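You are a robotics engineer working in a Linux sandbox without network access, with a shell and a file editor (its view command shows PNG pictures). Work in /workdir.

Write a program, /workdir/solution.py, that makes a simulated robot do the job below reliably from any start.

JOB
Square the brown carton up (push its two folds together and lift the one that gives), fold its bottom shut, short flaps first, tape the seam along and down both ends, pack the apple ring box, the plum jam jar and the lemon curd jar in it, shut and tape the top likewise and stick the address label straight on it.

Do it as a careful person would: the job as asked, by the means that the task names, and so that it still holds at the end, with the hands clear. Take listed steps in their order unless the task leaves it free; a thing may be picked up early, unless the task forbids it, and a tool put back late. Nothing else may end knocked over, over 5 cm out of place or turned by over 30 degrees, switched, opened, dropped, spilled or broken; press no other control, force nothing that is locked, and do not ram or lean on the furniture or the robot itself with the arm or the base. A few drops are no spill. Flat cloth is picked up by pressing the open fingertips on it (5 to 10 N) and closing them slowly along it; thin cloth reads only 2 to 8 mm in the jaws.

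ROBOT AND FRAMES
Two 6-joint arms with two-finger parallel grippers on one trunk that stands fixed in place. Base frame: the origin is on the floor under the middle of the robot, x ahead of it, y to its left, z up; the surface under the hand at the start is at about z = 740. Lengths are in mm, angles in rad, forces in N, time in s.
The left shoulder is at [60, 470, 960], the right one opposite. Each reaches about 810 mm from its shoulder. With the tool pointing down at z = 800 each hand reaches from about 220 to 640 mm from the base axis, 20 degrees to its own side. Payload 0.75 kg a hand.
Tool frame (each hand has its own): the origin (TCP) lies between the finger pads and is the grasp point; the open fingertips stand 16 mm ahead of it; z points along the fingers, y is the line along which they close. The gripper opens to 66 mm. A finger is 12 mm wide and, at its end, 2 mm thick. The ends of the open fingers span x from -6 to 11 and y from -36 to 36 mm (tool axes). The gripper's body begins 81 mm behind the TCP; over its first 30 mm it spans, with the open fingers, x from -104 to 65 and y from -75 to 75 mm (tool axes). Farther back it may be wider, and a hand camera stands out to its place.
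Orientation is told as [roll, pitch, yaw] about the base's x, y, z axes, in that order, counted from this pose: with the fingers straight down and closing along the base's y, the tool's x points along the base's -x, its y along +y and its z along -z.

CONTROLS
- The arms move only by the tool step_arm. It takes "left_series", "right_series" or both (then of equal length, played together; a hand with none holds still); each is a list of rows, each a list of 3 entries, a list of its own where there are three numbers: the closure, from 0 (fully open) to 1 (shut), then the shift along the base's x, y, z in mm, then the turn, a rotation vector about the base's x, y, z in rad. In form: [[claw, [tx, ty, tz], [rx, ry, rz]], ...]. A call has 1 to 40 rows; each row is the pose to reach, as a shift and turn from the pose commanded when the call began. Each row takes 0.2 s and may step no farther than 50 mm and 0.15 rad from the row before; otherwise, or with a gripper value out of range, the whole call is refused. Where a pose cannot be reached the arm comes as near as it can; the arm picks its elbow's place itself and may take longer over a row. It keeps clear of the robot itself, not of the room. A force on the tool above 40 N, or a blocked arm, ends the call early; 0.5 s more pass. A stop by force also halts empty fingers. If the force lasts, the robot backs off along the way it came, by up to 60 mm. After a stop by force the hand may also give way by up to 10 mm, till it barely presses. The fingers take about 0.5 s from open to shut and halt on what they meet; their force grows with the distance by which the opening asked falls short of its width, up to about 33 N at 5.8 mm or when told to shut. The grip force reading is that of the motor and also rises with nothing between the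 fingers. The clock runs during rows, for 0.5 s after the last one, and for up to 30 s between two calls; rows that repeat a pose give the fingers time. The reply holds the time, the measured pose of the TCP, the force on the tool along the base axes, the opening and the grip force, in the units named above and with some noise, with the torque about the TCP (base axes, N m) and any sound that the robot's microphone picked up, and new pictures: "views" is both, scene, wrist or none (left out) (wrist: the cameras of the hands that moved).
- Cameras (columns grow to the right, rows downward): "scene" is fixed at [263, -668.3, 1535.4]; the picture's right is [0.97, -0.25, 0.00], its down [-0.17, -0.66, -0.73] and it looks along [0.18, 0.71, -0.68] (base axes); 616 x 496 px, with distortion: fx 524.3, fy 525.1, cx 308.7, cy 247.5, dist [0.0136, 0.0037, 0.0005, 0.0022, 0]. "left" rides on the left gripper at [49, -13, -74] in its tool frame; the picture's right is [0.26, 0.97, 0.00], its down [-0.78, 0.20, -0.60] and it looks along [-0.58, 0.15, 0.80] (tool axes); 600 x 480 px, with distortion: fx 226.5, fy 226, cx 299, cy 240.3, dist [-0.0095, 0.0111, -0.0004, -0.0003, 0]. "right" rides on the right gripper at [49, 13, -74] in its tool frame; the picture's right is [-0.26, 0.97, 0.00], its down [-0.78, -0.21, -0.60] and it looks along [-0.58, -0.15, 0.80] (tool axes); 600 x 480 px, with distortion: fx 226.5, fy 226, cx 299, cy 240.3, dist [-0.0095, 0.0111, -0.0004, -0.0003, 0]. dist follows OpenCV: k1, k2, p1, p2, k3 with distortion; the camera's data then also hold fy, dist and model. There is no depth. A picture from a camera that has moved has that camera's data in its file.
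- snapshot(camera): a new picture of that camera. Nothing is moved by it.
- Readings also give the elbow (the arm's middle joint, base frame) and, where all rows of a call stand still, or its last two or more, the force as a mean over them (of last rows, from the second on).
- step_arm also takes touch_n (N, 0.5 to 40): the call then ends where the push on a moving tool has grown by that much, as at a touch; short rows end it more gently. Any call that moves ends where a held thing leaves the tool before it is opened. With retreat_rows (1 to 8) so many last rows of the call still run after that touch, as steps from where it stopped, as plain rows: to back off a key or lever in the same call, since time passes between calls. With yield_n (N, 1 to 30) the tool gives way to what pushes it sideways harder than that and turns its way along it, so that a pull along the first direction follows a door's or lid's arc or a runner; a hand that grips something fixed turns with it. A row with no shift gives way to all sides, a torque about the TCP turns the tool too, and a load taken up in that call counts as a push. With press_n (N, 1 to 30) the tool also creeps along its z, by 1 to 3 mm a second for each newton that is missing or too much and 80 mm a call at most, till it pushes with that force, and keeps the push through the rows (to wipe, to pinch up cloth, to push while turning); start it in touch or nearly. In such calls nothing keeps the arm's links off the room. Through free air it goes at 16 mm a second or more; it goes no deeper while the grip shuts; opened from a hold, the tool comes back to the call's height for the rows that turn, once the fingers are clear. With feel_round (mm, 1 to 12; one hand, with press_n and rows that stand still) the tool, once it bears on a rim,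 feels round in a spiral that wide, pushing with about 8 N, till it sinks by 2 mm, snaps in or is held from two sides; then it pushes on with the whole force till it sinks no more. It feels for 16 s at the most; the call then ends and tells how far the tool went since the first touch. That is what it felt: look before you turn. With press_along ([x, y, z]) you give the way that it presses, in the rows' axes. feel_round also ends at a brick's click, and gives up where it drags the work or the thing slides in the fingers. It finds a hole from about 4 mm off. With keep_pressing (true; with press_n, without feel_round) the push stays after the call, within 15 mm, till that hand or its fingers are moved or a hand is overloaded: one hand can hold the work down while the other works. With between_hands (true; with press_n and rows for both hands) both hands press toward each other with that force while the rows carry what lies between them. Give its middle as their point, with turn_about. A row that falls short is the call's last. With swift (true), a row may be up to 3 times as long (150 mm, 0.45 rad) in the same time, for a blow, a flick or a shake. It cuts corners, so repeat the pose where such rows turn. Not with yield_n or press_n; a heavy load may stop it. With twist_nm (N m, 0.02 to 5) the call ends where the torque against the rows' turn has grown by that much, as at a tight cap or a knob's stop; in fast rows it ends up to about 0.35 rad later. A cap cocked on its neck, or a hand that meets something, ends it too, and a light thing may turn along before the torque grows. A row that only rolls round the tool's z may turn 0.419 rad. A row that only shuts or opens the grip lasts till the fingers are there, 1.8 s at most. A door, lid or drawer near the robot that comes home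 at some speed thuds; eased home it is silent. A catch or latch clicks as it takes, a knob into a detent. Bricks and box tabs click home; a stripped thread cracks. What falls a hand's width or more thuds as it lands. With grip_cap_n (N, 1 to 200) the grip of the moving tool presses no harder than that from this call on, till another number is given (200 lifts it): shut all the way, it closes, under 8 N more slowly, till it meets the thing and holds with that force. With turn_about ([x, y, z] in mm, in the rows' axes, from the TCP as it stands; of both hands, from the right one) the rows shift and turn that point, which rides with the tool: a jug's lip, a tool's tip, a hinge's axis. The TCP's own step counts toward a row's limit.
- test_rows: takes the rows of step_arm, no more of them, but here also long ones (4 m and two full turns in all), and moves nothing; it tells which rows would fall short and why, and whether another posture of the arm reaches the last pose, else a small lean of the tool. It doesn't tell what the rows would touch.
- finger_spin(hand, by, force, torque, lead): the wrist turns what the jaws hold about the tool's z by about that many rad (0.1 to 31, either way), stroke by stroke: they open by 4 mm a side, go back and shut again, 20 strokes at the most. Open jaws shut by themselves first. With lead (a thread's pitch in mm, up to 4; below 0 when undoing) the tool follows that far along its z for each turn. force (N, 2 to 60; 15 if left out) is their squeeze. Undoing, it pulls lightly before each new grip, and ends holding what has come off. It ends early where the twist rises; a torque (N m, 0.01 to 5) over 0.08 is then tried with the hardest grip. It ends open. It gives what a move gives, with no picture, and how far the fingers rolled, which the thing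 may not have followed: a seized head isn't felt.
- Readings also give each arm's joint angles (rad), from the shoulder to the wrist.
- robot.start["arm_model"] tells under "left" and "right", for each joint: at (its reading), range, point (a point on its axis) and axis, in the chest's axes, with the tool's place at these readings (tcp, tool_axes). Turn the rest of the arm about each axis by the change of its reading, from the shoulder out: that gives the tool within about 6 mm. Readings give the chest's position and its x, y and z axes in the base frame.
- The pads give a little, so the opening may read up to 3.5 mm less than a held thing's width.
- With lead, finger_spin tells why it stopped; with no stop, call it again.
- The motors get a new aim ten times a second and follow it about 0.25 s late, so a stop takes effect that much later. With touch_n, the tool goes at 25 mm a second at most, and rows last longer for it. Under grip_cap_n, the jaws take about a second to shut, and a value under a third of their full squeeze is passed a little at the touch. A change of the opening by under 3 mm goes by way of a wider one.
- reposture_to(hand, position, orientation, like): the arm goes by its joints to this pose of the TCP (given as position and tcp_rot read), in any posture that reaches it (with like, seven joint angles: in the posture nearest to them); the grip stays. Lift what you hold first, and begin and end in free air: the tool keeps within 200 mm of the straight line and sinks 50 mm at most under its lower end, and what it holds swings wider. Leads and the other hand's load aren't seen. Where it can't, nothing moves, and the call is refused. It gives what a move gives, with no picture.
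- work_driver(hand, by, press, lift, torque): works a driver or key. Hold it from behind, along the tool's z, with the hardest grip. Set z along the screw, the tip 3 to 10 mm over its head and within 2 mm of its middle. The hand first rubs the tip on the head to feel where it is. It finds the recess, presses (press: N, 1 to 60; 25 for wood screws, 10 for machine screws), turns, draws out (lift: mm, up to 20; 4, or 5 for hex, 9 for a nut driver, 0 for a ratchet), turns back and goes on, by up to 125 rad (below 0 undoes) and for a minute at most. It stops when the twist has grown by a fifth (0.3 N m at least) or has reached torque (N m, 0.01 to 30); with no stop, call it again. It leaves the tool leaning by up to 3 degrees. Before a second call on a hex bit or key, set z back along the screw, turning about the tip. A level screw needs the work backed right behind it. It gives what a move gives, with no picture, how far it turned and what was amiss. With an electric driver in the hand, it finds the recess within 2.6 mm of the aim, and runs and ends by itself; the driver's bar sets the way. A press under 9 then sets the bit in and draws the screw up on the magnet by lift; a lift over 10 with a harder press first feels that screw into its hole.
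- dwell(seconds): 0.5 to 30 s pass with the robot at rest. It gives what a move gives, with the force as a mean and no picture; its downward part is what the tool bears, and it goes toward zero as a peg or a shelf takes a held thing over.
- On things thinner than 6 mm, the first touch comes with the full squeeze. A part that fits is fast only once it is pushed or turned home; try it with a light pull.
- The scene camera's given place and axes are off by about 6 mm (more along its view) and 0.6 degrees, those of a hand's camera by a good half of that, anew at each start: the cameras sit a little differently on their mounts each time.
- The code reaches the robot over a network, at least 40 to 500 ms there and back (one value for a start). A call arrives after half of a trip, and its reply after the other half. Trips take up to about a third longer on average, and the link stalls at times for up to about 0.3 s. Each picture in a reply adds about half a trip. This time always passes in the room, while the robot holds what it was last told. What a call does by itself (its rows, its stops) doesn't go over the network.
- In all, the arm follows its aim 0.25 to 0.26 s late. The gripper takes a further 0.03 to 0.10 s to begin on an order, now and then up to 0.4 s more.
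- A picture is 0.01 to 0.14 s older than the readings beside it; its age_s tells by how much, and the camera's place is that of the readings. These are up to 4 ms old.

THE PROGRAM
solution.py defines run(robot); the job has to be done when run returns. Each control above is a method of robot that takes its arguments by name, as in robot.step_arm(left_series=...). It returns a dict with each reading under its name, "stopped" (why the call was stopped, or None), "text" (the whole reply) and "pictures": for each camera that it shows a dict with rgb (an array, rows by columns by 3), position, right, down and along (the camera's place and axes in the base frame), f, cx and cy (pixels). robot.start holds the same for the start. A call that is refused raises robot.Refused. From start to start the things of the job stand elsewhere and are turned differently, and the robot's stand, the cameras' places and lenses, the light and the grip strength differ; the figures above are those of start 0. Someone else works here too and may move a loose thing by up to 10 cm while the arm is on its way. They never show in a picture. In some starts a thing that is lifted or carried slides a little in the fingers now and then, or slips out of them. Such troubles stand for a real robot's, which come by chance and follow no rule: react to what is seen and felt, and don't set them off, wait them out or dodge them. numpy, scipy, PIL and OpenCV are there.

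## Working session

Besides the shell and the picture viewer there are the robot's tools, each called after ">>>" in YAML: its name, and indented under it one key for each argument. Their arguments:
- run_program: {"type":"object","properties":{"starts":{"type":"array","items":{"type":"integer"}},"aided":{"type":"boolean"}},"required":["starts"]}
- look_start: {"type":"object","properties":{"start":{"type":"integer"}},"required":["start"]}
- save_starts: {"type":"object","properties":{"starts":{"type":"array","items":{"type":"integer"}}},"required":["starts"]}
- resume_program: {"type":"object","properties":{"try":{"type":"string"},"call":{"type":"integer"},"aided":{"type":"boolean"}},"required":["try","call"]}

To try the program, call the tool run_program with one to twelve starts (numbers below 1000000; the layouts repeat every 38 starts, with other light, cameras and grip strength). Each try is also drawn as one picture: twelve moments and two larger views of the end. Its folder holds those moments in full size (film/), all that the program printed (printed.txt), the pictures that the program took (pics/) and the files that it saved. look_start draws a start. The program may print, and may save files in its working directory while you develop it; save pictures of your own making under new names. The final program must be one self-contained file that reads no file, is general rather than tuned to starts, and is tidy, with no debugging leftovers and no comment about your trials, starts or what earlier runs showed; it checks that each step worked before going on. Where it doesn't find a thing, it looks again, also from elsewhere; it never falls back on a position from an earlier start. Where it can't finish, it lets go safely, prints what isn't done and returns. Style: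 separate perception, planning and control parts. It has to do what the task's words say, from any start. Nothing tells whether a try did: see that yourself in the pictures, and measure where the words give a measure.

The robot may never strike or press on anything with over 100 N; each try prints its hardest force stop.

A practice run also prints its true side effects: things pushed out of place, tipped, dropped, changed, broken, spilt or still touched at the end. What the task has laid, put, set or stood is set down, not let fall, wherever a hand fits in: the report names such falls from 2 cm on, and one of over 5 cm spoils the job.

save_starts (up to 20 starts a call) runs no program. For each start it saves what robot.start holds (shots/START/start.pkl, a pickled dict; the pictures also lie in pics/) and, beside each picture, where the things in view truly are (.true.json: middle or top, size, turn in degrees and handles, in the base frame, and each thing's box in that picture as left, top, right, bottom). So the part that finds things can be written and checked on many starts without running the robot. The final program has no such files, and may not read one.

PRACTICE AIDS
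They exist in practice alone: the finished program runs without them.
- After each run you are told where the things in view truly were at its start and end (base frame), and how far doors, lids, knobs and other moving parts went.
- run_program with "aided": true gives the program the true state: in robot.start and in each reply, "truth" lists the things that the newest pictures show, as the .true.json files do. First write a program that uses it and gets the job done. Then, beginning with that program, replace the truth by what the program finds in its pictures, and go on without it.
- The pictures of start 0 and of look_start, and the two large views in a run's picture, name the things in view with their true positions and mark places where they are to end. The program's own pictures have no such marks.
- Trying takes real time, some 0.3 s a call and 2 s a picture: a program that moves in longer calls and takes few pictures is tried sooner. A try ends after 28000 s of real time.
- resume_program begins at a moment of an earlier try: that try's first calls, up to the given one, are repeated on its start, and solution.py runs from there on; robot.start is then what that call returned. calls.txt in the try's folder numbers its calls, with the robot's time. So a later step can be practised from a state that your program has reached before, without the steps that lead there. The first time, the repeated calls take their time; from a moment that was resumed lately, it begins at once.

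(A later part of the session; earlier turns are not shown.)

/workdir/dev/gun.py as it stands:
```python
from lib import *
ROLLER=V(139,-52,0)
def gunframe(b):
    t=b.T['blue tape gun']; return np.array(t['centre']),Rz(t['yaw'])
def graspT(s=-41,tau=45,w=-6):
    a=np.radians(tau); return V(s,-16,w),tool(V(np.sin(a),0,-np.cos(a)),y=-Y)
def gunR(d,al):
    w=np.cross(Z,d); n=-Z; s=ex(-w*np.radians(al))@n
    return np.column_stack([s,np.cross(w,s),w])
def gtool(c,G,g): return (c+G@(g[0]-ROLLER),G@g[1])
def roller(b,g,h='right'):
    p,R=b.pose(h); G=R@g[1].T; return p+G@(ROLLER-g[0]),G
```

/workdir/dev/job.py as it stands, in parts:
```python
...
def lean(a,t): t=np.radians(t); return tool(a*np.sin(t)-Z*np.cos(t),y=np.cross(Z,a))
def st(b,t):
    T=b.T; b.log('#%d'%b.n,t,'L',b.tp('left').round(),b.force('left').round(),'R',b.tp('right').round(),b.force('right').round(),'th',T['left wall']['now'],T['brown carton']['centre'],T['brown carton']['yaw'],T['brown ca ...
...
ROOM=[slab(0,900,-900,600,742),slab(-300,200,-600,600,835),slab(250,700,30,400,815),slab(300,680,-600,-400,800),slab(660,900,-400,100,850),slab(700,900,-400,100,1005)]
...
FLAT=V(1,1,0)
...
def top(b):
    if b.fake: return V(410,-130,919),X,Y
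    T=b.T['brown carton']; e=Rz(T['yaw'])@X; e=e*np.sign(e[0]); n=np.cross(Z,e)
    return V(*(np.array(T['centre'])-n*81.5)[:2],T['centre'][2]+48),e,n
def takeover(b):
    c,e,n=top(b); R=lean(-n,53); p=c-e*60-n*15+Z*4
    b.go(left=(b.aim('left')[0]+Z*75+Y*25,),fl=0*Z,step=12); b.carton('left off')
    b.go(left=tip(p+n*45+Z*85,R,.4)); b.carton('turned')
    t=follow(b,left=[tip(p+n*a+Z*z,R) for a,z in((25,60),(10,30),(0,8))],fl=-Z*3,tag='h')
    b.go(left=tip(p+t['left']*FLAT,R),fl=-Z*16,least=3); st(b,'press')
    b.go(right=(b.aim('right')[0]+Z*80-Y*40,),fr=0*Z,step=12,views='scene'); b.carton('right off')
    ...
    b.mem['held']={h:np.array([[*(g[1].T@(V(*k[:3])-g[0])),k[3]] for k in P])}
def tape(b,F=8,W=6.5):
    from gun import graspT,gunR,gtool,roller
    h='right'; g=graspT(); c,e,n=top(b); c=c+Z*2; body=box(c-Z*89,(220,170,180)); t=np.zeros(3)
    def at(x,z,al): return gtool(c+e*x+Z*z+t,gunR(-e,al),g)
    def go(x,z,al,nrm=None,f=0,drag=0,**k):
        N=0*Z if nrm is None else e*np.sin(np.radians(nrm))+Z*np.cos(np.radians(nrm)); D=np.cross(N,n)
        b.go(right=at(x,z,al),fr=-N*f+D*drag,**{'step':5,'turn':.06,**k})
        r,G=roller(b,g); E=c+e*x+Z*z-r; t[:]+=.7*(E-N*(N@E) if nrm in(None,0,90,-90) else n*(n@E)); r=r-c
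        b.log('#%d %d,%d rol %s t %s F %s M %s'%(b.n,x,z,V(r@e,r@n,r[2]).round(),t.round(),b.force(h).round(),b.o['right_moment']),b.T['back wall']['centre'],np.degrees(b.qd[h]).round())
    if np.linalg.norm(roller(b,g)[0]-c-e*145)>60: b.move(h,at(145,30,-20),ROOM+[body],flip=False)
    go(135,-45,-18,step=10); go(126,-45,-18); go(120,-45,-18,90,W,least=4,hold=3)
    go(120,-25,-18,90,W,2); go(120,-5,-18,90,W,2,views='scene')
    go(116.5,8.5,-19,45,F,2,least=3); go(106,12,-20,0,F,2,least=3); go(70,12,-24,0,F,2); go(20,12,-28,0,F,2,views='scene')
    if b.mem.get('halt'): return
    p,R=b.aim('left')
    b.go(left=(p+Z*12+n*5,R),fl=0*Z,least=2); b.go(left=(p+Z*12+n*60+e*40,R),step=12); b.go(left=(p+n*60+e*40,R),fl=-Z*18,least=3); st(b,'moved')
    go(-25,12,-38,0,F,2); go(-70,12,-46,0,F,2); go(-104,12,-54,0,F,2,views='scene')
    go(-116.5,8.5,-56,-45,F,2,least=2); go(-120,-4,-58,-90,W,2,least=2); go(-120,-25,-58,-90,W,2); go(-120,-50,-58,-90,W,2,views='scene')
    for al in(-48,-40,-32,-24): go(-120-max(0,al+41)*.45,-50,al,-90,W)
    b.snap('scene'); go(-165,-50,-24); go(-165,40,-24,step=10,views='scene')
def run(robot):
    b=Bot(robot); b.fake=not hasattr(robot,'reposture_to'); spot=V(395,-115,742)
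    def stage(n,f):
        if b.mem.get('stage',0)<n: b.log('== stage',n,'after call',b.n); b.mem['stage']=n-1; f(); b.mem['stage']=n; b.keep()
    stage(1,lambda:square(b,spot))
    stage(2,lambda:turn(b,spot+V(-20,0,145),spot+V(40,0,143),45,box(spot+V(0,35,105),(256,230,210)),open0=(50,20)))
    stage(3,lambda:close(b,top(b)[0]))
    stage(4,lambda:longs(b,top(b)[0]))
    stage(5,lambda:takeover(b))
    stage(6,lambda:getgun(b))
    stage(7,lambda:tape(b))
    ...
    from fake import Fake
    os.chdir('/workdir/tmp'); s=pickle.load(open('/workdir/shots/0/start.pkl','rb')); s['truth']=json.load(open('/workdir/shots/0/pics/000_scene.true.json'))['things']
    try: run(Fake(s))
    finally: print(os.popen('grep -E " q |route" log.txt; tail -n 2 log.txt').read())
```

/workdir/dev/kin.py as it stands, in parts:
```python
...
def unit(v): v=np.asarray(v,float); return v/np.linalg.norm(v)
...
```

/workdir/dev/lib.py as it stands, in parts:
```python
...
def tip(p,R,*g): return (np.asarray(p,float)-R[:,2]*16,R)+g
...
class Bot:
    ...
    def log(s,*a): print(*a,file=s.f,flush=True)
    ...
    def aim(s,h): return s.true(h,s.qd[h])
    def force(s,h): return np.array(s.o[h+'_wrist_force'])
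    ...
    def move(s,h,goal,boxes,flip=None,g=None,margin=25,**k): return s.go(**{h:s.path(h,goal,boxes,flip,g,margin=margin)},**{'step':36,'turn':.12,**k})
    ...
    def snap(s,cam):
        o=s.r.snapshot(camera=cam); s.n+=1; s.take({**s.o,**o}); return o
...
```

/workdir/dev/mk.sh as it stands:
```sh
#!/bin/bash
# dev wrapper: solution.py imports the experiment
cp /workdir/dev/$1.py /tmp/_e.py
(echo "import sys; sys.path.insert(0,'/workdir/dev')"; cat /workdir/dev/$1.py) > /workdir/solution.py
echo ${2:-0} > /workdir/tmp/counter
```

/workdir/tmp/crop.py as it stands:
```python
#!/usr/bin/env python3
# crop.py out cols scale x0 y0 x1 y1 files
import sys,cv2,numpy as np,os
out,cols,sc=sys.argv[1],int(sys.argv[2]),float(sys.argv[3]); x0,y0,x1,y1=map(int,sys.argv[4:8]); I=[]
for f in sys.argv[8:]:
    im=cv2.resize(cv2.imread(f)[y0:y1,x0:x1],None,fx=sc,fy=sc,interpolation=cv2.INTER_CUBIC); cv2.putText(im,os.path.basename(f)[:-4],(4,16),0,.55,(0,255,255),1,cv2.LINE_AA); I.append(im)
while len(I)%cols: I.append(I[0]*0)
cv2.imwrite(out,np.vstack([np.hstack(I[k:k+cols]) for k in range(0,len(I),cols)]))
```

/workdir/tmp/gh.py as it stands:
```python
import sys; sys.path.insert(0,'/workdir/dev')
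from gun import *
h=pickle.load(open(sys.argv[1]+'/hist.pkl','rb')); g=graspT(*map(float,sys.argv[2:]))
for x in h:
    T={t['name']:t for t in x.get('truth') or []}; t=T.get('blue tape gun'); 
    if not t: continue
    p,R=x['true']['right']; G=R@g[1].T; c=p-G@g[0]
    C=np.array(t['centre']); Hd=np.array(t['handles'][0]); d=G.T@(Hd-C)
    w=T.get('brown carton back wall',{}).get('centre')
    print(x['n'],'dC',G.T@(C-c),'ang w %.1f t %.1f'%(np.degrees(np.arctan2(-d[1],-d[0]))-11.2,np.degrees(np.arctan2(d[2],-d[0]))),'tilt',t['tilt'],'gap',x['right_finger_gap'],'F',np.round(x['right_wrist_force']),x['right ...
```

```bash
cd /workdir; R=$(tmp/L); cat $R/log.txt | cut -c1-150; python3 tmp/gh.py $R | cut -c1-60; python3 tmp/crop.py tmp/a.png 3 1.6 150 150 470 420 $(ls $R/pics/*scene.png | tail -6)
```

```text
state from 038_start0/state.pkl 69 1.4
== stage 6 after call 69
   route right 1 [-17.  14. 137. 111.  27.  39.] clr [21.]
#74 grip L [ 352. -150.  927.] [ 0.  0. 16.] R [ 466. -502.  752.] [-4.  0.  2.] th 87.6 [416.0, -53.0, 871.0] 176.0 90
== stage 7 after call 76
   route right 3 [ 25.  20.  61.  34.  63. -75.] clr [15.]
#79 135,-45 rol [132.   0. -51.] t [ 2. -0.  4.] F [ 2.  1. -2.] M [-0.04, 0.19, 0.06] [398.0, -216.0, 871.0] [ 26.  20.  76.  38.  53. -80.]
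#80 126,-45 rol [128.  -2. -52.] t [1. 2. 9.] F [ 8.  4. -4.] M [-0.05, 0.23, 0.09] [398.0, -216.0, 871.0] [ 27.  19.  77.  37.  53. -80.]
#81 120,-45 rol [113.   6. -47.] t [ 0. -3. 11.] F [10.  3. -4.] M [0.08, -0.57, -0.17] [398.0, -215.0, 871.0] [ 27.  17.  78.  37.  53. -79.]
#82 120,-25 rol [109.   6. -24.] t [ 0. -7. 10.] F [ 5.  1. -8.] M [0.1, -0.58, -0.11] [398.0, -215.0, 871.0] [ 27.  17.  75.  35.  56. -77.]
#83 120,-5 rol [106.   4.  -2.] t [ 0. -9.  8.] F [ 5.  1. -6.] M [0.03, -0.39, -0.1] [398.0, -215.0, 871.0] [ 26.  16.  72.  34.  59. -74.]
#84 116,8 rol [103.  -2.   1.] t [ 0. -8.  8.] F [12.  4. -2.] M [0.14, -0.6, -0.05] [398.0, -215.0, 871.0] [ 27.  14.  72.  34.  59. -74.]
#85 106,12 rol [103. -12.   0.] t [3. 0. 8.] F [10.  5. -3.] M [0.09, -0.32, 0.05] [398.0, -215.0, 871.0] [ 28.  12.  76.  33.  57. -74.]
#86 70,12 rol [ 83. -13.   4.] t [-6. 10.  8.] F [12.  3. -3.] M [0.06, -0.69, -0.04] [398.0, -209.0, 871.0] [ 33.   3.  88.  30.  48. -73.]
#87 20,12 rol [18. -1.  8.] t [-5. 11.  8.] F [6. 0. 0.] M [0.07, 0.04, 0.0] [397.0, -207.0, 871.0] [ 43.  -7. 102.  22.  38. -65.]
#90 moved L [391. -96. 927.] [-0. -0. 18.] R [ 372. -102. 1097.] [ 3.  3. -0.] th 87.6 [457.0, -2.0, 871.0] 165.0 90
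#91 -25,12 rol [-39.  10.   8.] t [4. 3. 8.] F [3. 4. 2.] M [-0.02, -0.1, 0.0] [409.0, -158.0, 871.0] [ 58. -17. 116.  -7.  24. -38.]
#92 -70,12 rol [-74.   4.   7.] t [7. 0. 8.] F [ 2.  4. -1.] M [0.12, -0.08, 0.11] [409.0, -158.0, 871.0] [ 73. -22. 126. -51.  25.   4.]
#93 -104,12 rol [-104.    2.    7.] t [ 7. -1.  8.] F [0. 0. 2.] M [0.0, -0.22, 0.09] [409.0, -158.0, 871.0] [ 89. -22. 132. -78.  37.  32.]
#94 -116,8 rol [-100.  -11.    7.] t [7. 6. 8.] F [-0.  1.  1.] M [0.1, 0.0, 0.09] [409.0, -158.0, 871.0] [ 94. -21. 134. -82.  42.  38.]
#95 -120,-4 rol [-91.  -7.   7.] t [ 8. 11.  0.] F [0. 2. 2.] M [0.0, -0.11, 0.06] [409.0, -158.0, 871.0] [ 96. -17. 135. -88.  45.  45.]
#96 -120,-25 rol [-85.   3.  -6.] t [  8.   9. -13.] F [-2.  2.  5.] M [-0.05, -1.02, -0.02] [409.0, -158.0, 871.0] [ 96. -13. 138. -95.  44.  55.]
#97 -120,-50 rol [-77.   4. -28.] t [  7.   6. -29.] F [-2.  3. 10.] M [-0.29, -1.81, 0.12] [409.0, -158.0, 871.0] [  96.   -8.  142. -104.   46.   68
#98 -120,-50 rol [-78.   9. -37.] t [  7.  -0. -38.] F [-5. -1.  8.] M [-0.41, -1.87, -0.3] [409.0, -157.0, 871.0] [ 87. -13. 140. -98.  31.  62.]
#99 -120,-50 rol [-83.  16. -40.] t [  6. -11. -45.] F [-9.  3. 12.] M [-0.3, -1.98, 0.1] [410.0, -156.0, 871.0] [ 78. -16. 139. -86.  19.  50.]
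#100 -124,-50 rol [-84.  17. -38.] t [  5. -23. -53.] F [-10.   3.  19.] M [-0.42, -2.77, 0.04] [411.0, -151.0, 870.0] [ 68. -18. 138. -45.  10.  10.]
#101 -127,-50 rol [-81.  21. -34.] t [  4. -38. -64.] F [-13.   3.  27.] M [0.77, -2.31, 0.99] [413.0, -144.0, 869.0] [ 58. -18. 136.  20.  14. -55.]
#103 -165,-50 rol [-145.   11.  -57.] t [-10. -45. -60.] F [ 2.  4. -4.] M [0.15, 0.2, 0.06] [411.0, -151.0, 871.0] [ 65. -23. 142.  -4.  11. -26.]
#104 -165,40 rol [-159.    1.   35.] t [-15. -45. -56.] F [ 1.  2. -7.] M [0.15, 0.15, 0.03] [411.0, -151.0, 871.0] [ 68. -32. 130.  -7.  33. -22.]
70 dC [  0.8  -1.4 -65.6] ang w -1.3 t 0.2 tilt 0 gap 46.0 F
71 dC [ 0.7 -0.6 -2.7] ang w -1.3 t 0.2 tilt 0 gap 46.0 F [-
72 dC [-0.4  0.7 -0.5] ang w -1.2 t 0.2 tilt 0 gap 46.0 F [-
73 dC [-0.4  0.7 -0.5] ang w -1.2 t 0.2 tilt 0 gap 46.0 F [-
74 dC [-1.5  0.6 -0.7] ang w -1.1 t 0.4 tilt 0 gap 21.9 F [-
75 dC [-0.7  1.1 -0.7] ang w -0.9 t 0.5 tilt 1 gap 21.9 F [ 
76 dC [-1.7  0.3 -0.4] ang w -1.0 t 0.5 tilt 1 gap 21.9 F [ 
77 dC [-3.3  2.2  0.6] ang w -1.2 t 1.3 tilt 86 gap 21.9 F [
78 dC [-3.2  2.6  0.4] ang w -1.0 t 0.9 tilt 90 gap 21.9 F [
79 dC [-3.4  2.1 -0.2] ang w -1.1 t 1.3 tilt 91 gap 21.9 F [
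80 dC [-3.2  2.3 -0.3] ang w -1.2 t 1.5 tilt 91 gap 21.9 F [
81 dC [-3.7  2.2 -0. ] ang w -0.9 t 1.7 tilt 91 gap 21.9 F [
82 dC [-4.1  2.2  0.3] ang w -0.2 t 1.6 tilt 91 gap 21.9 F [
83 dC [-4.   2.9 -0.2] ang w 0.2 t 1.5 tilt 91 gap 21.9 F [ 
84 dC [-3.4  3.   0.4] ang w 0.4 t 2.1 tilt 91 gap 22.0 F [1
85 dC [-3.7  3.3 -0.5] ang w 0.9 t 2.1 tilt 91 gap 21.9 F [1
86 dC [-3.6  4.3  0. ] ang w 3.3 t 2.4 tilt 91 gap 22.3 F [1
87 dC [-3.4  3.1  2.5] ang w 1.3 t -2.2 tilt 87 gap 21.8 F [
88 dC [-3.2  2.9  2.5] ang w 0.9 t -2.6 tilt 87 gap 21.7 F [
89 dC [-2.6  2.6  1.7] ang w 0.5 t -1.3 tilt 89 gap 21.7 F [
90 dC [-3.   1.7  2.6] ang w 0.0 t -1.2 tilt 89 gap 21.7 F [
91 dC [-3.   1.9  2. ] ang w 0.3 t -1.2 tilt 89 gap 21.7 F [
92 dC [-3.5  2.1  2.4] ang w 0.7 t -0.9 tilt 90 gap 21.7 F [
93 dC [-3.4  1.3  2.7] ang w 0.5 t -1.4 tilt 89 gap 21.7 F [
94 dC [-2.2  1.5  2.4] ang w 0.5 t -1.0 tilt 89 gap 21.7 F [
95 dC [-2.2  1.4  2.5] ang w 0.1 t -1.0 tilt 89 gap 21.7 F [
96 dC [-4.9  3.6  3.7] ang w 4.8 t -3.0 tilt 86 gap 22.8 F [
97 dC [-7.6  9.1  3.2] ang w 12.0 t -5.3 tilt 74 gap 25.8 F 
98 dC [-9.7 11.5  4.8] ang w 15.7 t -8.9 tilt 70 gap 27.4 F 
99 dC [-11.3  11.9   5.2] ang w 17.9 t -11.2 tilt 67 gap 28.
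100 dC [-11.7  11.9   5. ] ang w 17.6 t -11.0 tilt 67 gap 28
101 dC [-11.6  13.    4.4] ang w 18.5 t -10.9 tilt 70 gap 28
102 dC [-13.   11.4   5.1] ang w 18.3 t -13.0 tilt 70 gap 28
103 dC [-5.1  1.1 13.7] ang w -2.1 t -17.5 tilt 78 gap 22.4 
104 dC [-4.5  0.2 14.1] ang w -2.6 t -17.5 tilt 78 gap 22.4 
```

View /workdir/tmp/a.png

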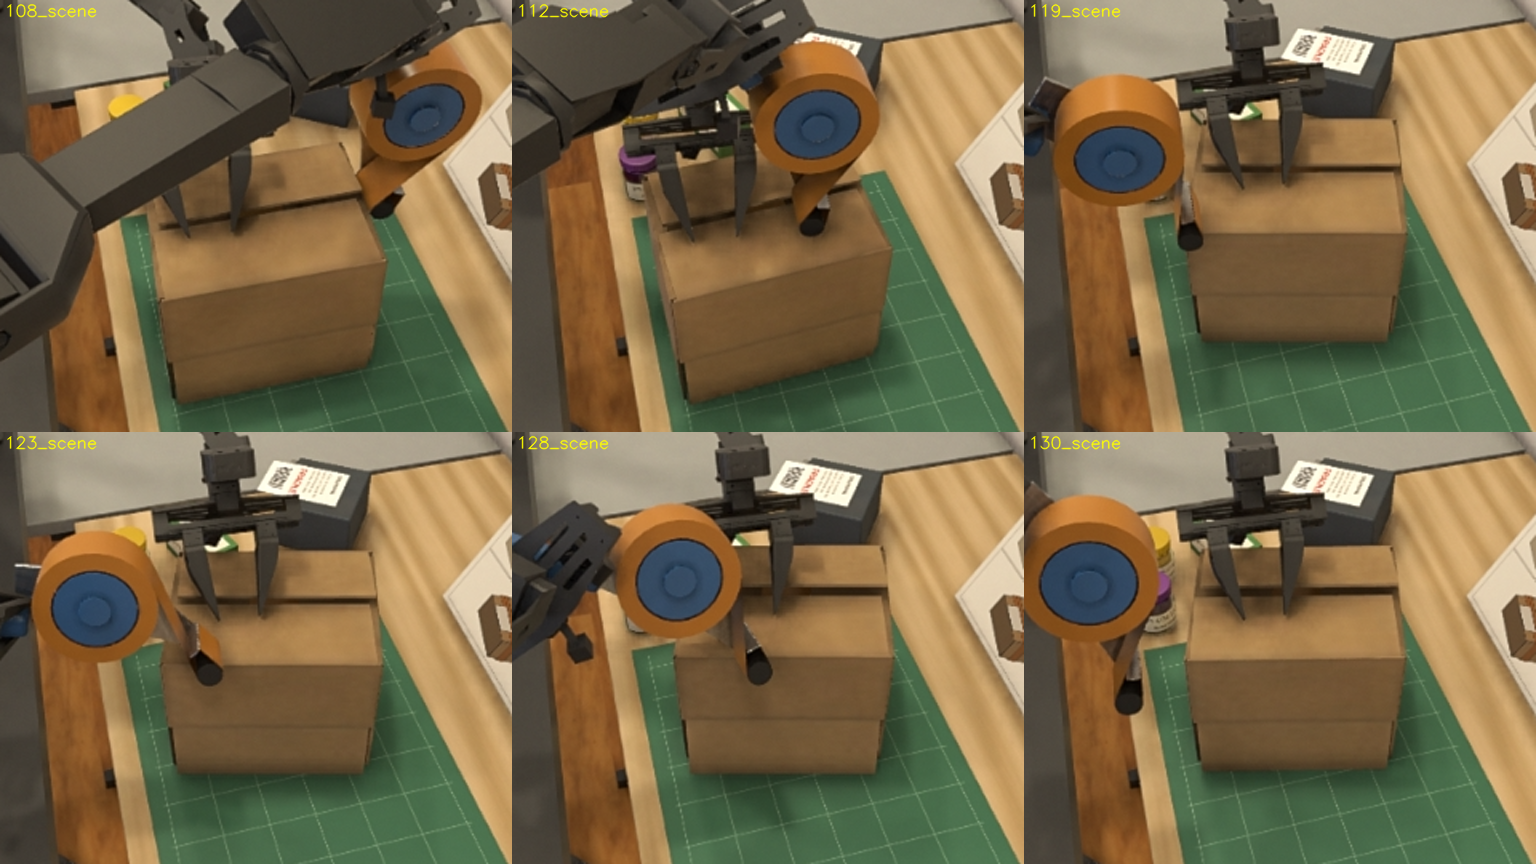

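```bash
cd /workdir
python3 - <<'E'
s=open('dev/job.py').read()
s=s.replace("R=lean(-n,53); p=c-e*60-n*15+Z*4","R=lean(Rz(40)@-n,53); p=c-e*52-n*4+Z*8")
s=s.replace("tip(p+n*45+Z*85,R,.4)","tip(p+n*45+Z*85,R,0)").replace("((25,60),(10,30),(0,8))","((28,56),(12,28),(0,5))")
s=s.replace("tip(p+t['left']*FLAT,R),fl=-Z*16,least=3); st(b,'press')","tip(p+t['left']*FLAT-Z*4,R),fl=-Z*22,least=3); st(b,'press')")
i=s.index("def tape(b"); j=s.index("def run(robot)")
new='''def tape(b,F=10,W=6.5):
    from gun import graspT,gunR,gtool,roller
    h='right'; g=graspT(); g=(g[0]+V(3,-2,0),g[1]); c,e,n=top(b); c=c+Z*2; body=box(c-Z*89,(220,170,180)); t=np.zeros(3)
    def go(x,z,al,nrm=None,f=0,drag=0,**k):
        N=0*Z if nrm is None else e*np.sin(np.radians(nrm))+Z*np.cos(np.radians(nrm)); D=np.cross(N,n); G=gunR(-e,al)
        ext=N*f-D*drag; a=G@unit(V(36,180,0)); flex=.55*ext+2.9*a*(a@ext); P=c+e*x+Z*z
        b.go(right=gtool(P+t-flex,G,g),fr=-ext,**{'step':5,'turn':.06,**k})
        r=roller(b,g)[0]+flex; E=P-r; t[:]=np.clip(t+.7*(E-N*(N@E) if nrm in(None,0,90,-90) else n*(n@E)),-15,15); r=r-c
        T=b.T['blue tape gun']; s_=unit(Rz(0)@(np.array(T['centre'])-T['handles'][0])); s_=ex(n*np.radians(11.2))@s_; tr=np.array(T['centre'])+139*s_-52*np.cross(-n,s_)-c
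        b.log('#%d %d,%d rol %s true %s t %s F %s M %.2f'%(b.n,x,z,V(r@e,r@n,r[2]).round(),V(tr@e,tr@n,tr[2]).round(),t.round(),b.force(h).round(),b.o['right_moment']@n),b.T['back wall']['centre'],b.T['front bottom flap']['now'],b.o['right_finger_gap'])
    if np.linalg.norm(roller(b,g)[0]-c-e*145)>60: b.move(h,gtool(c+e*145+Z*30,gunR(-e,-14),g),ROOM+[body],flip=False)
    go(135,-45,-12,step=10); go(126,-45,-12); go(120.5,-45,-12,90,W,least=4,hold=3)
    go(120.5,-25,-12,90,W,2); go(120.5,-2,-12,90,W,2,views='scene')
    go(117,9,-13,60,W,2,least=3); go(110,13,-14,30,7,2,least=3); go(100,12,-15,0,F,2,least=3); go(65,12,-20,0,F,2); go(25,12,-24,0,F,2,views='scene')
    p,R=b.aim('left')
    b.go(left=(p+Z*30,R),fl=0*Z,least=2); b.go(left=(p+Z*30+n*62+e*45,R),step=15); b.go(left=(p+n*62+e*45,R),fl=-Z*20,step=8); st(b,'moved')
    go(-25,12,-32,0,F,2); go(-70,12,-42,0,9,2); go(-104,12,-52,0,8,2,views='scene')
    go(-114,10.5,-55,-30,8,2,least=3); go(-119,5,-57,-60,8,2,least=3); go(-120.5,-6,-58,-90,7,2,least=3); go(-120.5,-28,-58,-90,7,2); go(-120.5,-50,-58,-90,7,2,views='scene')
    for al in(-48,-40,-32,-24): go(-120.5-max(0,al+41)*.45,-50,al,-90,6)
    b.snap('scene'); go(-165,-50,-24); go(-165,40,-24,step=10,views='scene')
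'''
open('dev/job.py','w').write(s[:i]+new+s[j:])
s=open('dev/fake.py').read()
open('dev/fake.py','w').write(s)
s=open('dev/job.py').read()
s=s.replace("['things']\n","['things']+[dict(name='blue tape gun',centre=[0,0,0],handles=[[1,1,1]])]\n")
open('dev/job.py','w').write(s)
E
python3 dev/job.py 2>&1 | tail -4; dev/mk.sh job
```

```text
   route right 3 [ 24.  32.  41.  36.  77. -71.] clr [12.]
#108 -165,-50 rol [-149.    8.  -53.] true [-528.   50. -949.] t [-3. -2. -2.] F [-0. -0.  0.] M 0.02 [467.0, -174.0, 753.0] 0.0 66.0
#109 -165,40 rol [-161.    2.   44.] true [-528.   50. -949.] t [-6. -4. -5.] F [-0. -0.  0.] M 0.02 [467.0, -174.0, 753.0] 0.0 66.0
```

>>> resume_program:
  try: "038_start0"
  call: 62
  aided: true

```text
start 0: the program ran to its end; ended at 264 s after 44 calls; force stops 0; side effects: pc carton front bottom is still touched; pc gun is still touched; picture: runs/044_start0/film.png
truly, at the start (base frame, mm): brown carton middle [465.0, -14.0, 744.0], turned -89.0 degrees; apple ring box middle [408.0, 199.0, 771.0], turned 111.0 degrees; brown carton inside top [422.0, -15.0, 825.0], turned -89.0 degrees; plum jam jar middle [296.0, 109.0, 775.0], turned 28.0 degrees; lemon curd jar middle [309.0, 197.0, 775.0], turned 20.0 degrees; address label middle [569.0, 248.0, 815.0], turned -124.0 degrees; brown carton left bottom flap middle [379.0, 9.0, 750.0], turned to 0.0 degrees (shut 90.0, open 0.0); brown carton front bottom flap middle [376.0, -16.0, 744.0], turned to 0.0 degrees (shut 90.0, open 0.0); brown carton back bottom flap middle [379.0, -176.0, 753.0], turned to 0.0 degrees (shut 90.0, open 0.0); brown carton left wall middle [464.0, 11.0, 750.0], turned to 2.0 degrees (shut 90.0, open 0.0); brown carton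 right bottom flap middle [383.0, -201.0, 747.0], turned to -0.0 degrees (shut 90.0, open 0.0); brown carton back wall middle [467.0, -174.0, 753.0], turned to 178.0 degrees (shut 90.0, open 0.0); brown carton right wall middle [468.0, -199.0, 747.0], turned to 2.0 degrees (shut 90.0, open 0.0); brown carton left top flap middle [549.0, 13.0, 750.0], turned to 0.0 degrees (shut 90.0, open 0.0); brown carton front top flap middle [553.0, -12.0, 744.0], turned to 0.0 degrees (shut 90.0, open 0.0); brown carton back top flap middle [556.0, -172.0, 753.0], turned to 0.0 degrees (shut 90.0, open 0.0)
truly, at the end (base frame, mm): brown carton middle [387.0, -58.0, 871.0], turned 178.0 degrees; apple ring box middle [408.0, 200.0, 771.0], turned 110.0 degrees; brown carton inside top [384.0, -140.0, 913.0], turned 178.0 degrees; plum jam jar middle [296.0, 109.0, 775.0], turned 28.0 degrees; lemon curd jar middle [309.0, 197.0, 775.0], turned 20.0 degrees; address label middle [569.0, 248.0, 815.0], turned -124.0 degrees; brown carton front bottom flap middle [385.0, -99.0, 919.0], turned to 90.3 degrees (shut 90.0, open 0.0); blue tape gun middle [227.0, -137.0, 1091.0], turned -3.0 degrees; brown carton left bottom flap middle [447.0, -141.0, 915.0], turned to 90.0 degrees (shut 90.0, open 0.0); brown carton right bottom flap middle [314.0, -139.0, 915.0], turned to 90.0 degrees (shut 90.0, open 0.0); brown carton back bottom flap middle [376.0, -181.0, 919.0], turned to 90.1 degrees (shut 90.0, open 0.0); brown carton left wall middle [487.0, -144.0, 871.0], turned to 87.6 degrees (shut 90.0, open 0.0); brown carton right wall middle [274.0, -136.0, 871.0], turned to 87.6 degrees (shut 90.0, open 0.0); brown carton back wall middle [375.0, -221.0, 871.0], turned to 92.4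 degrees (shut 90.0, open 0.0); brown carton left top flap middle [487.0, -144.0, 786.0], turned to 0.0 degrees (shut 90.0, open 0.0); brown carton right top flap middle [275.0, -136.0, 786.0], turned to 1.1 degrees (shut 90.0, open 0.0)
truly, parts that move: brown carton left bottom flap turns from 90 (shut) to 0 (open) degrees: 0 at the start, 0 to 99.3 on the way, 90 at the end; brown carton front bottom flap turns from 90 (shut) to 0 (open) degrees: 0 at the start, -1.9 to 90.3 on the way, 90.3 at the end; brown carton back bottom flap turns from 90 (shut) to 0 (open) degrees: 0 at the start, -5.1 to 90.3 on the way, 90.1 at the end; brown carton left wall turns from 90 (shut) to 0 (open) degrees: 2 at the start, 2 to 135 on the way, 87.6 at the end; brown carton right bottom flap turns from 90 (shut) to 0 (open) degrees: -0 at the start, -0 to 104.4 on the way, 90 at the end; brown carton back wall turns from 90 (shut) to 0 (open) degrees: 178 at the start, 45 to 178 on the way, 92.4 at the end; brown carton right wall turns from 90 (shut) to 0 (open) degrees: 2 at the start, 2 to 135 on the way, 87.6 at the end; brown carton left top flap turns from 90 (shut) to 0 (open) degrees: 0 at the start, 0 to 0 on the way, 0 at the end
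```

```bash
cd /workdir; R=$(tmp/L); cat $R/log.txt | cut -c1-150; python3 tmp/crop.py tmp/a.png 3 1.6 150 150 470 420 $(ls $R/pics/*scene.png | tail -6)
```

```text
state from 038_start0/state.pkl 62 1.3
== stage 5 after call 62
    left off C [416, -53, 871] 176 90 bb=90 fb=53 ft=4 lb=90 lW=88 rb=90 rW=88
    turned C [416, -53, 871] 176 90 bb=90 fb=53 ft=4 lb=90 lW=88 rb=90 rW=88
    h l e[-1 -1  4] t[ 0 -1  3] C [416, -53, 871] 176 90 bb=90 fb=53 ft=4 lb=90 lW=88 rb=90 rW=88
    h l e[-1  0 -1] t[-1 -1  3] C [416, -53, 871] 176 90 bb=90 fb=62 ft=4 lb=90 lW=88 rb=90 rW=88
    h l e[-1  1 -4] t[-3  0 -1] C [416, -53, 871] 176 90 bb=90 fb=82 ft~4 lb=90 lW=88 rb=90 rW=88
#68 press L [ 362. -140.  927.] [-1.  1. 20.] R [ 409. -150.  926.] [ 3. -1.  8.] th 87.6 [416.0, -53.0, 871.0] 176.0 90
    right off C [416, -54, 871] 176 90 bb=90 fb=90 ft=3 lb=90 lW=88 rb=90 rW=88
== stage 6 after call 69
   route right 1 [-17.  14. 137. 111.  27.  39.] clr [21.]
#74 grip L [ 361. -140.  927.] [ 0.  0. 21.] R [ 465. -502.  752.] [-3.  1.  4.] th 87.6 [416.0, -54.0, 871.0] 176.0 90
== stage 7 after call 76
   route right 3 [ 23.  28.  49.  35.  72. -70.] clr [12.]
#79 135,-45 rol [132.   1. -54.] true [131.   7. -53.] t [ 2. -1.  6.] F [ 6.  3. -3.] M 0.17 [398.0, -217.0, 871.0] 90.3 22.0
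#80 126,-45 rol [127.  -3. -50.] true [126.   5. -49.] t [ 1.  1. 10.] F [ 6.  3. -4.] M 0.07 [398.0, -217.0, 871.0] 90.3 22.0
   txt #81 heard: rip
#81 120,-45 rol [119.   2. -46.] true [107.  17. -45.] t [ 1.  0. 10.] F [14.  4. -4.] M -0.73 [398.0, -213.0, 871.0] 90.3 22.5
   txt #82 heard: rip
#82 120,-25 rol [117.   2. -23.] true [107.  19. -21.] t [ 1. -1.  9.] F [ 6. -0. -8.] M -0.83 [398.0, -213.0, 871.0] 90.3 22.6
   txt #83 heard: rip
#83 120,-2 rol [117.   3.  -4.] true [106.  19.  -2.] t [ 1. -3. 10.] F [ 6.  0. -7.] M -0.82 [398.0, -213.0, 871.0] 90.3 22.6
   txt #84 heard: rip
#84 117,9 rol [101.   8.  15.] true [88. 21. 14.] t [ 0. -9. 10.] F [8. 4. 2.] M -0.28 [398.0, -213.0, 871.0] 90.3 22.6
#85 110,13 rol [91.  4. 18.] true [84. 18. 15.] t [  0. -12.  10.] F [6. 4. 3.] M -0.02 [398.0, -213.0, 871.0] 90.3 22.6
#86 100,12 rol [88. -1. 20.] true [85. 17. 15.] t [  9. -12.  10.] F [5. 3. 6.] M 0.12 [398.0, -213.0, 871.0] 90.3 22.4
   txt #87 heard: rip
#87 65,12 rol [ 73. -10.  20.] true [68.  4. 14.] t [ 4. -4. 10.] F [6. 2. 7.] M -0.27 [398.0, -213.0, 871.0] 90.3 21.9
   txt #88 heard: rip, rip
#88 25,12 rol [29. -4. 21.] true [23. 11. 14.] t [ 1. -1. 10.] F [4. 2. 6.] M -0.38 [398.0, -213.0, 871.0] 90.3 21.9
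#91 moved L [409. -81. 928.] [-0. -0. 20.] R [ 387. -119. 1098.] [4. 2. 6.] th 87.6 [404.0, -49.0, 871.0] -180.0 90
   txt #92 heard: rip, rip
#92 -25,12 rol [-17.  -4.  21.] true [-26.   9.  12.] t [-4.  2. 10.] F [6. 3. 5.] M -0.78 [398.0, -213.0, 871.0] 90.3 22.0
#93 -70,12 rol [-44. -19.  21.] true [-45.  -3.  16.] t [-15.  15.  10.] F [15.  5. -1.] M -1.66 [374.0, -224.0, 871.0] 90.3 23.1
   txt #94 heard: rip
#94 -104,12 rol [-124.   14.   14.] true [-124.   15.   10.] t [-1.  4. 10.] F [0. 0. 1.] M -0.47 [374.0, -221.0, 871.0] 90.3 23.7
#95 -114,10 rol [-113.   -2.   11.] true [-106.    3.   10.] t [-1.  6. 10.] F [-1.  5. -1.] M -0.08 [374.0, -221.0, 871.0] 90.3 23.1
#96 -119,5 rol [-107.   -8.    7.] true [-93.  -3.  11.] t [-1. 11. 10.] F [-2.  1.  0.] M 0.08 [374.0, -221.0, 871.0] 90.3 22.5
#97 -120,-6 rol [-102.   -5.    0.] true [-85.   1.   9.] t [-1. 15.  6.] F [ 0. -3. -2.] M 0.12 [374.0, -221.0, 871.0] 90.3 22.3
   txt #98 heard: rip
#98 -120,-28 rol [-92.   4.  -2.] true [-72.  12.  10.] t [ -1.  12. -12.] F [-2.  0.  7.] M -1.11 [374.0, -221.0, 871.0] 90.3 22.4
   txt #99 heard: rip
#99 -120,-50 rol [-86.   6. -26.] true [-56.  16.   8.] t [ -1.   8. -15.] F [-1.  3. 10.] M -1.82 [374.0, -221.0, 871.0] 90.3 25.7
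   txt #100 heard: rip
#100 -120,-50 rol [-85.   7. -25.] true [-46.  13.  10.] t [ -2.   3. -15.] F [-1.  1.  7.] M -1.88 [375.0, -221.0, 871.0] 90.3 25.8
#101 -120,-50 rol [-81.   4. -22.] true [-36.  12.  10.] t [ -2.   0. -15.] F [-3.  0. 11.] M -2.23 [375.0, -221.0, 871.0] 90.3 26.1
   txt #102 heard: rip
#102 -124,-50 rol [-78.   7. -17.] true [-27.  14.  11.] t [ -2.  -5. -15.] F [-3. -2. 15.] M -2.42 [375.0, -221.0, 871.0] 90.3 26.2
#103 -128,-50 rol [-74.  10. -11.] true [-20.  14.  11.] t [ -3. -11. -15.] F [-6. -4. 20.] M -2.39 [375.0, -221.0, 871.0] 90.3 26.2
   STOP #105 stopped in row 5 (right hand): the arm was blocked; the commanded pose is now the measured one
#105 -165,-50 rol [-55.   3.  -7.] true [-24.  14.  12.] t [-15.  -8. -15.] F [-3. -3.  0.] M -0.32 [375.0, -221.0, 871.0] 90.3 25.8
   txt #106 heard: rip, snap
#106 -165,40 rol [-179.   -6.   29.] true [-176.  -15.   22.] t [-5. -5. -7.] F [ 1.  0. -8.] M 0.19 [375.0, -221.0, 871.0] 90.3 21.3
```

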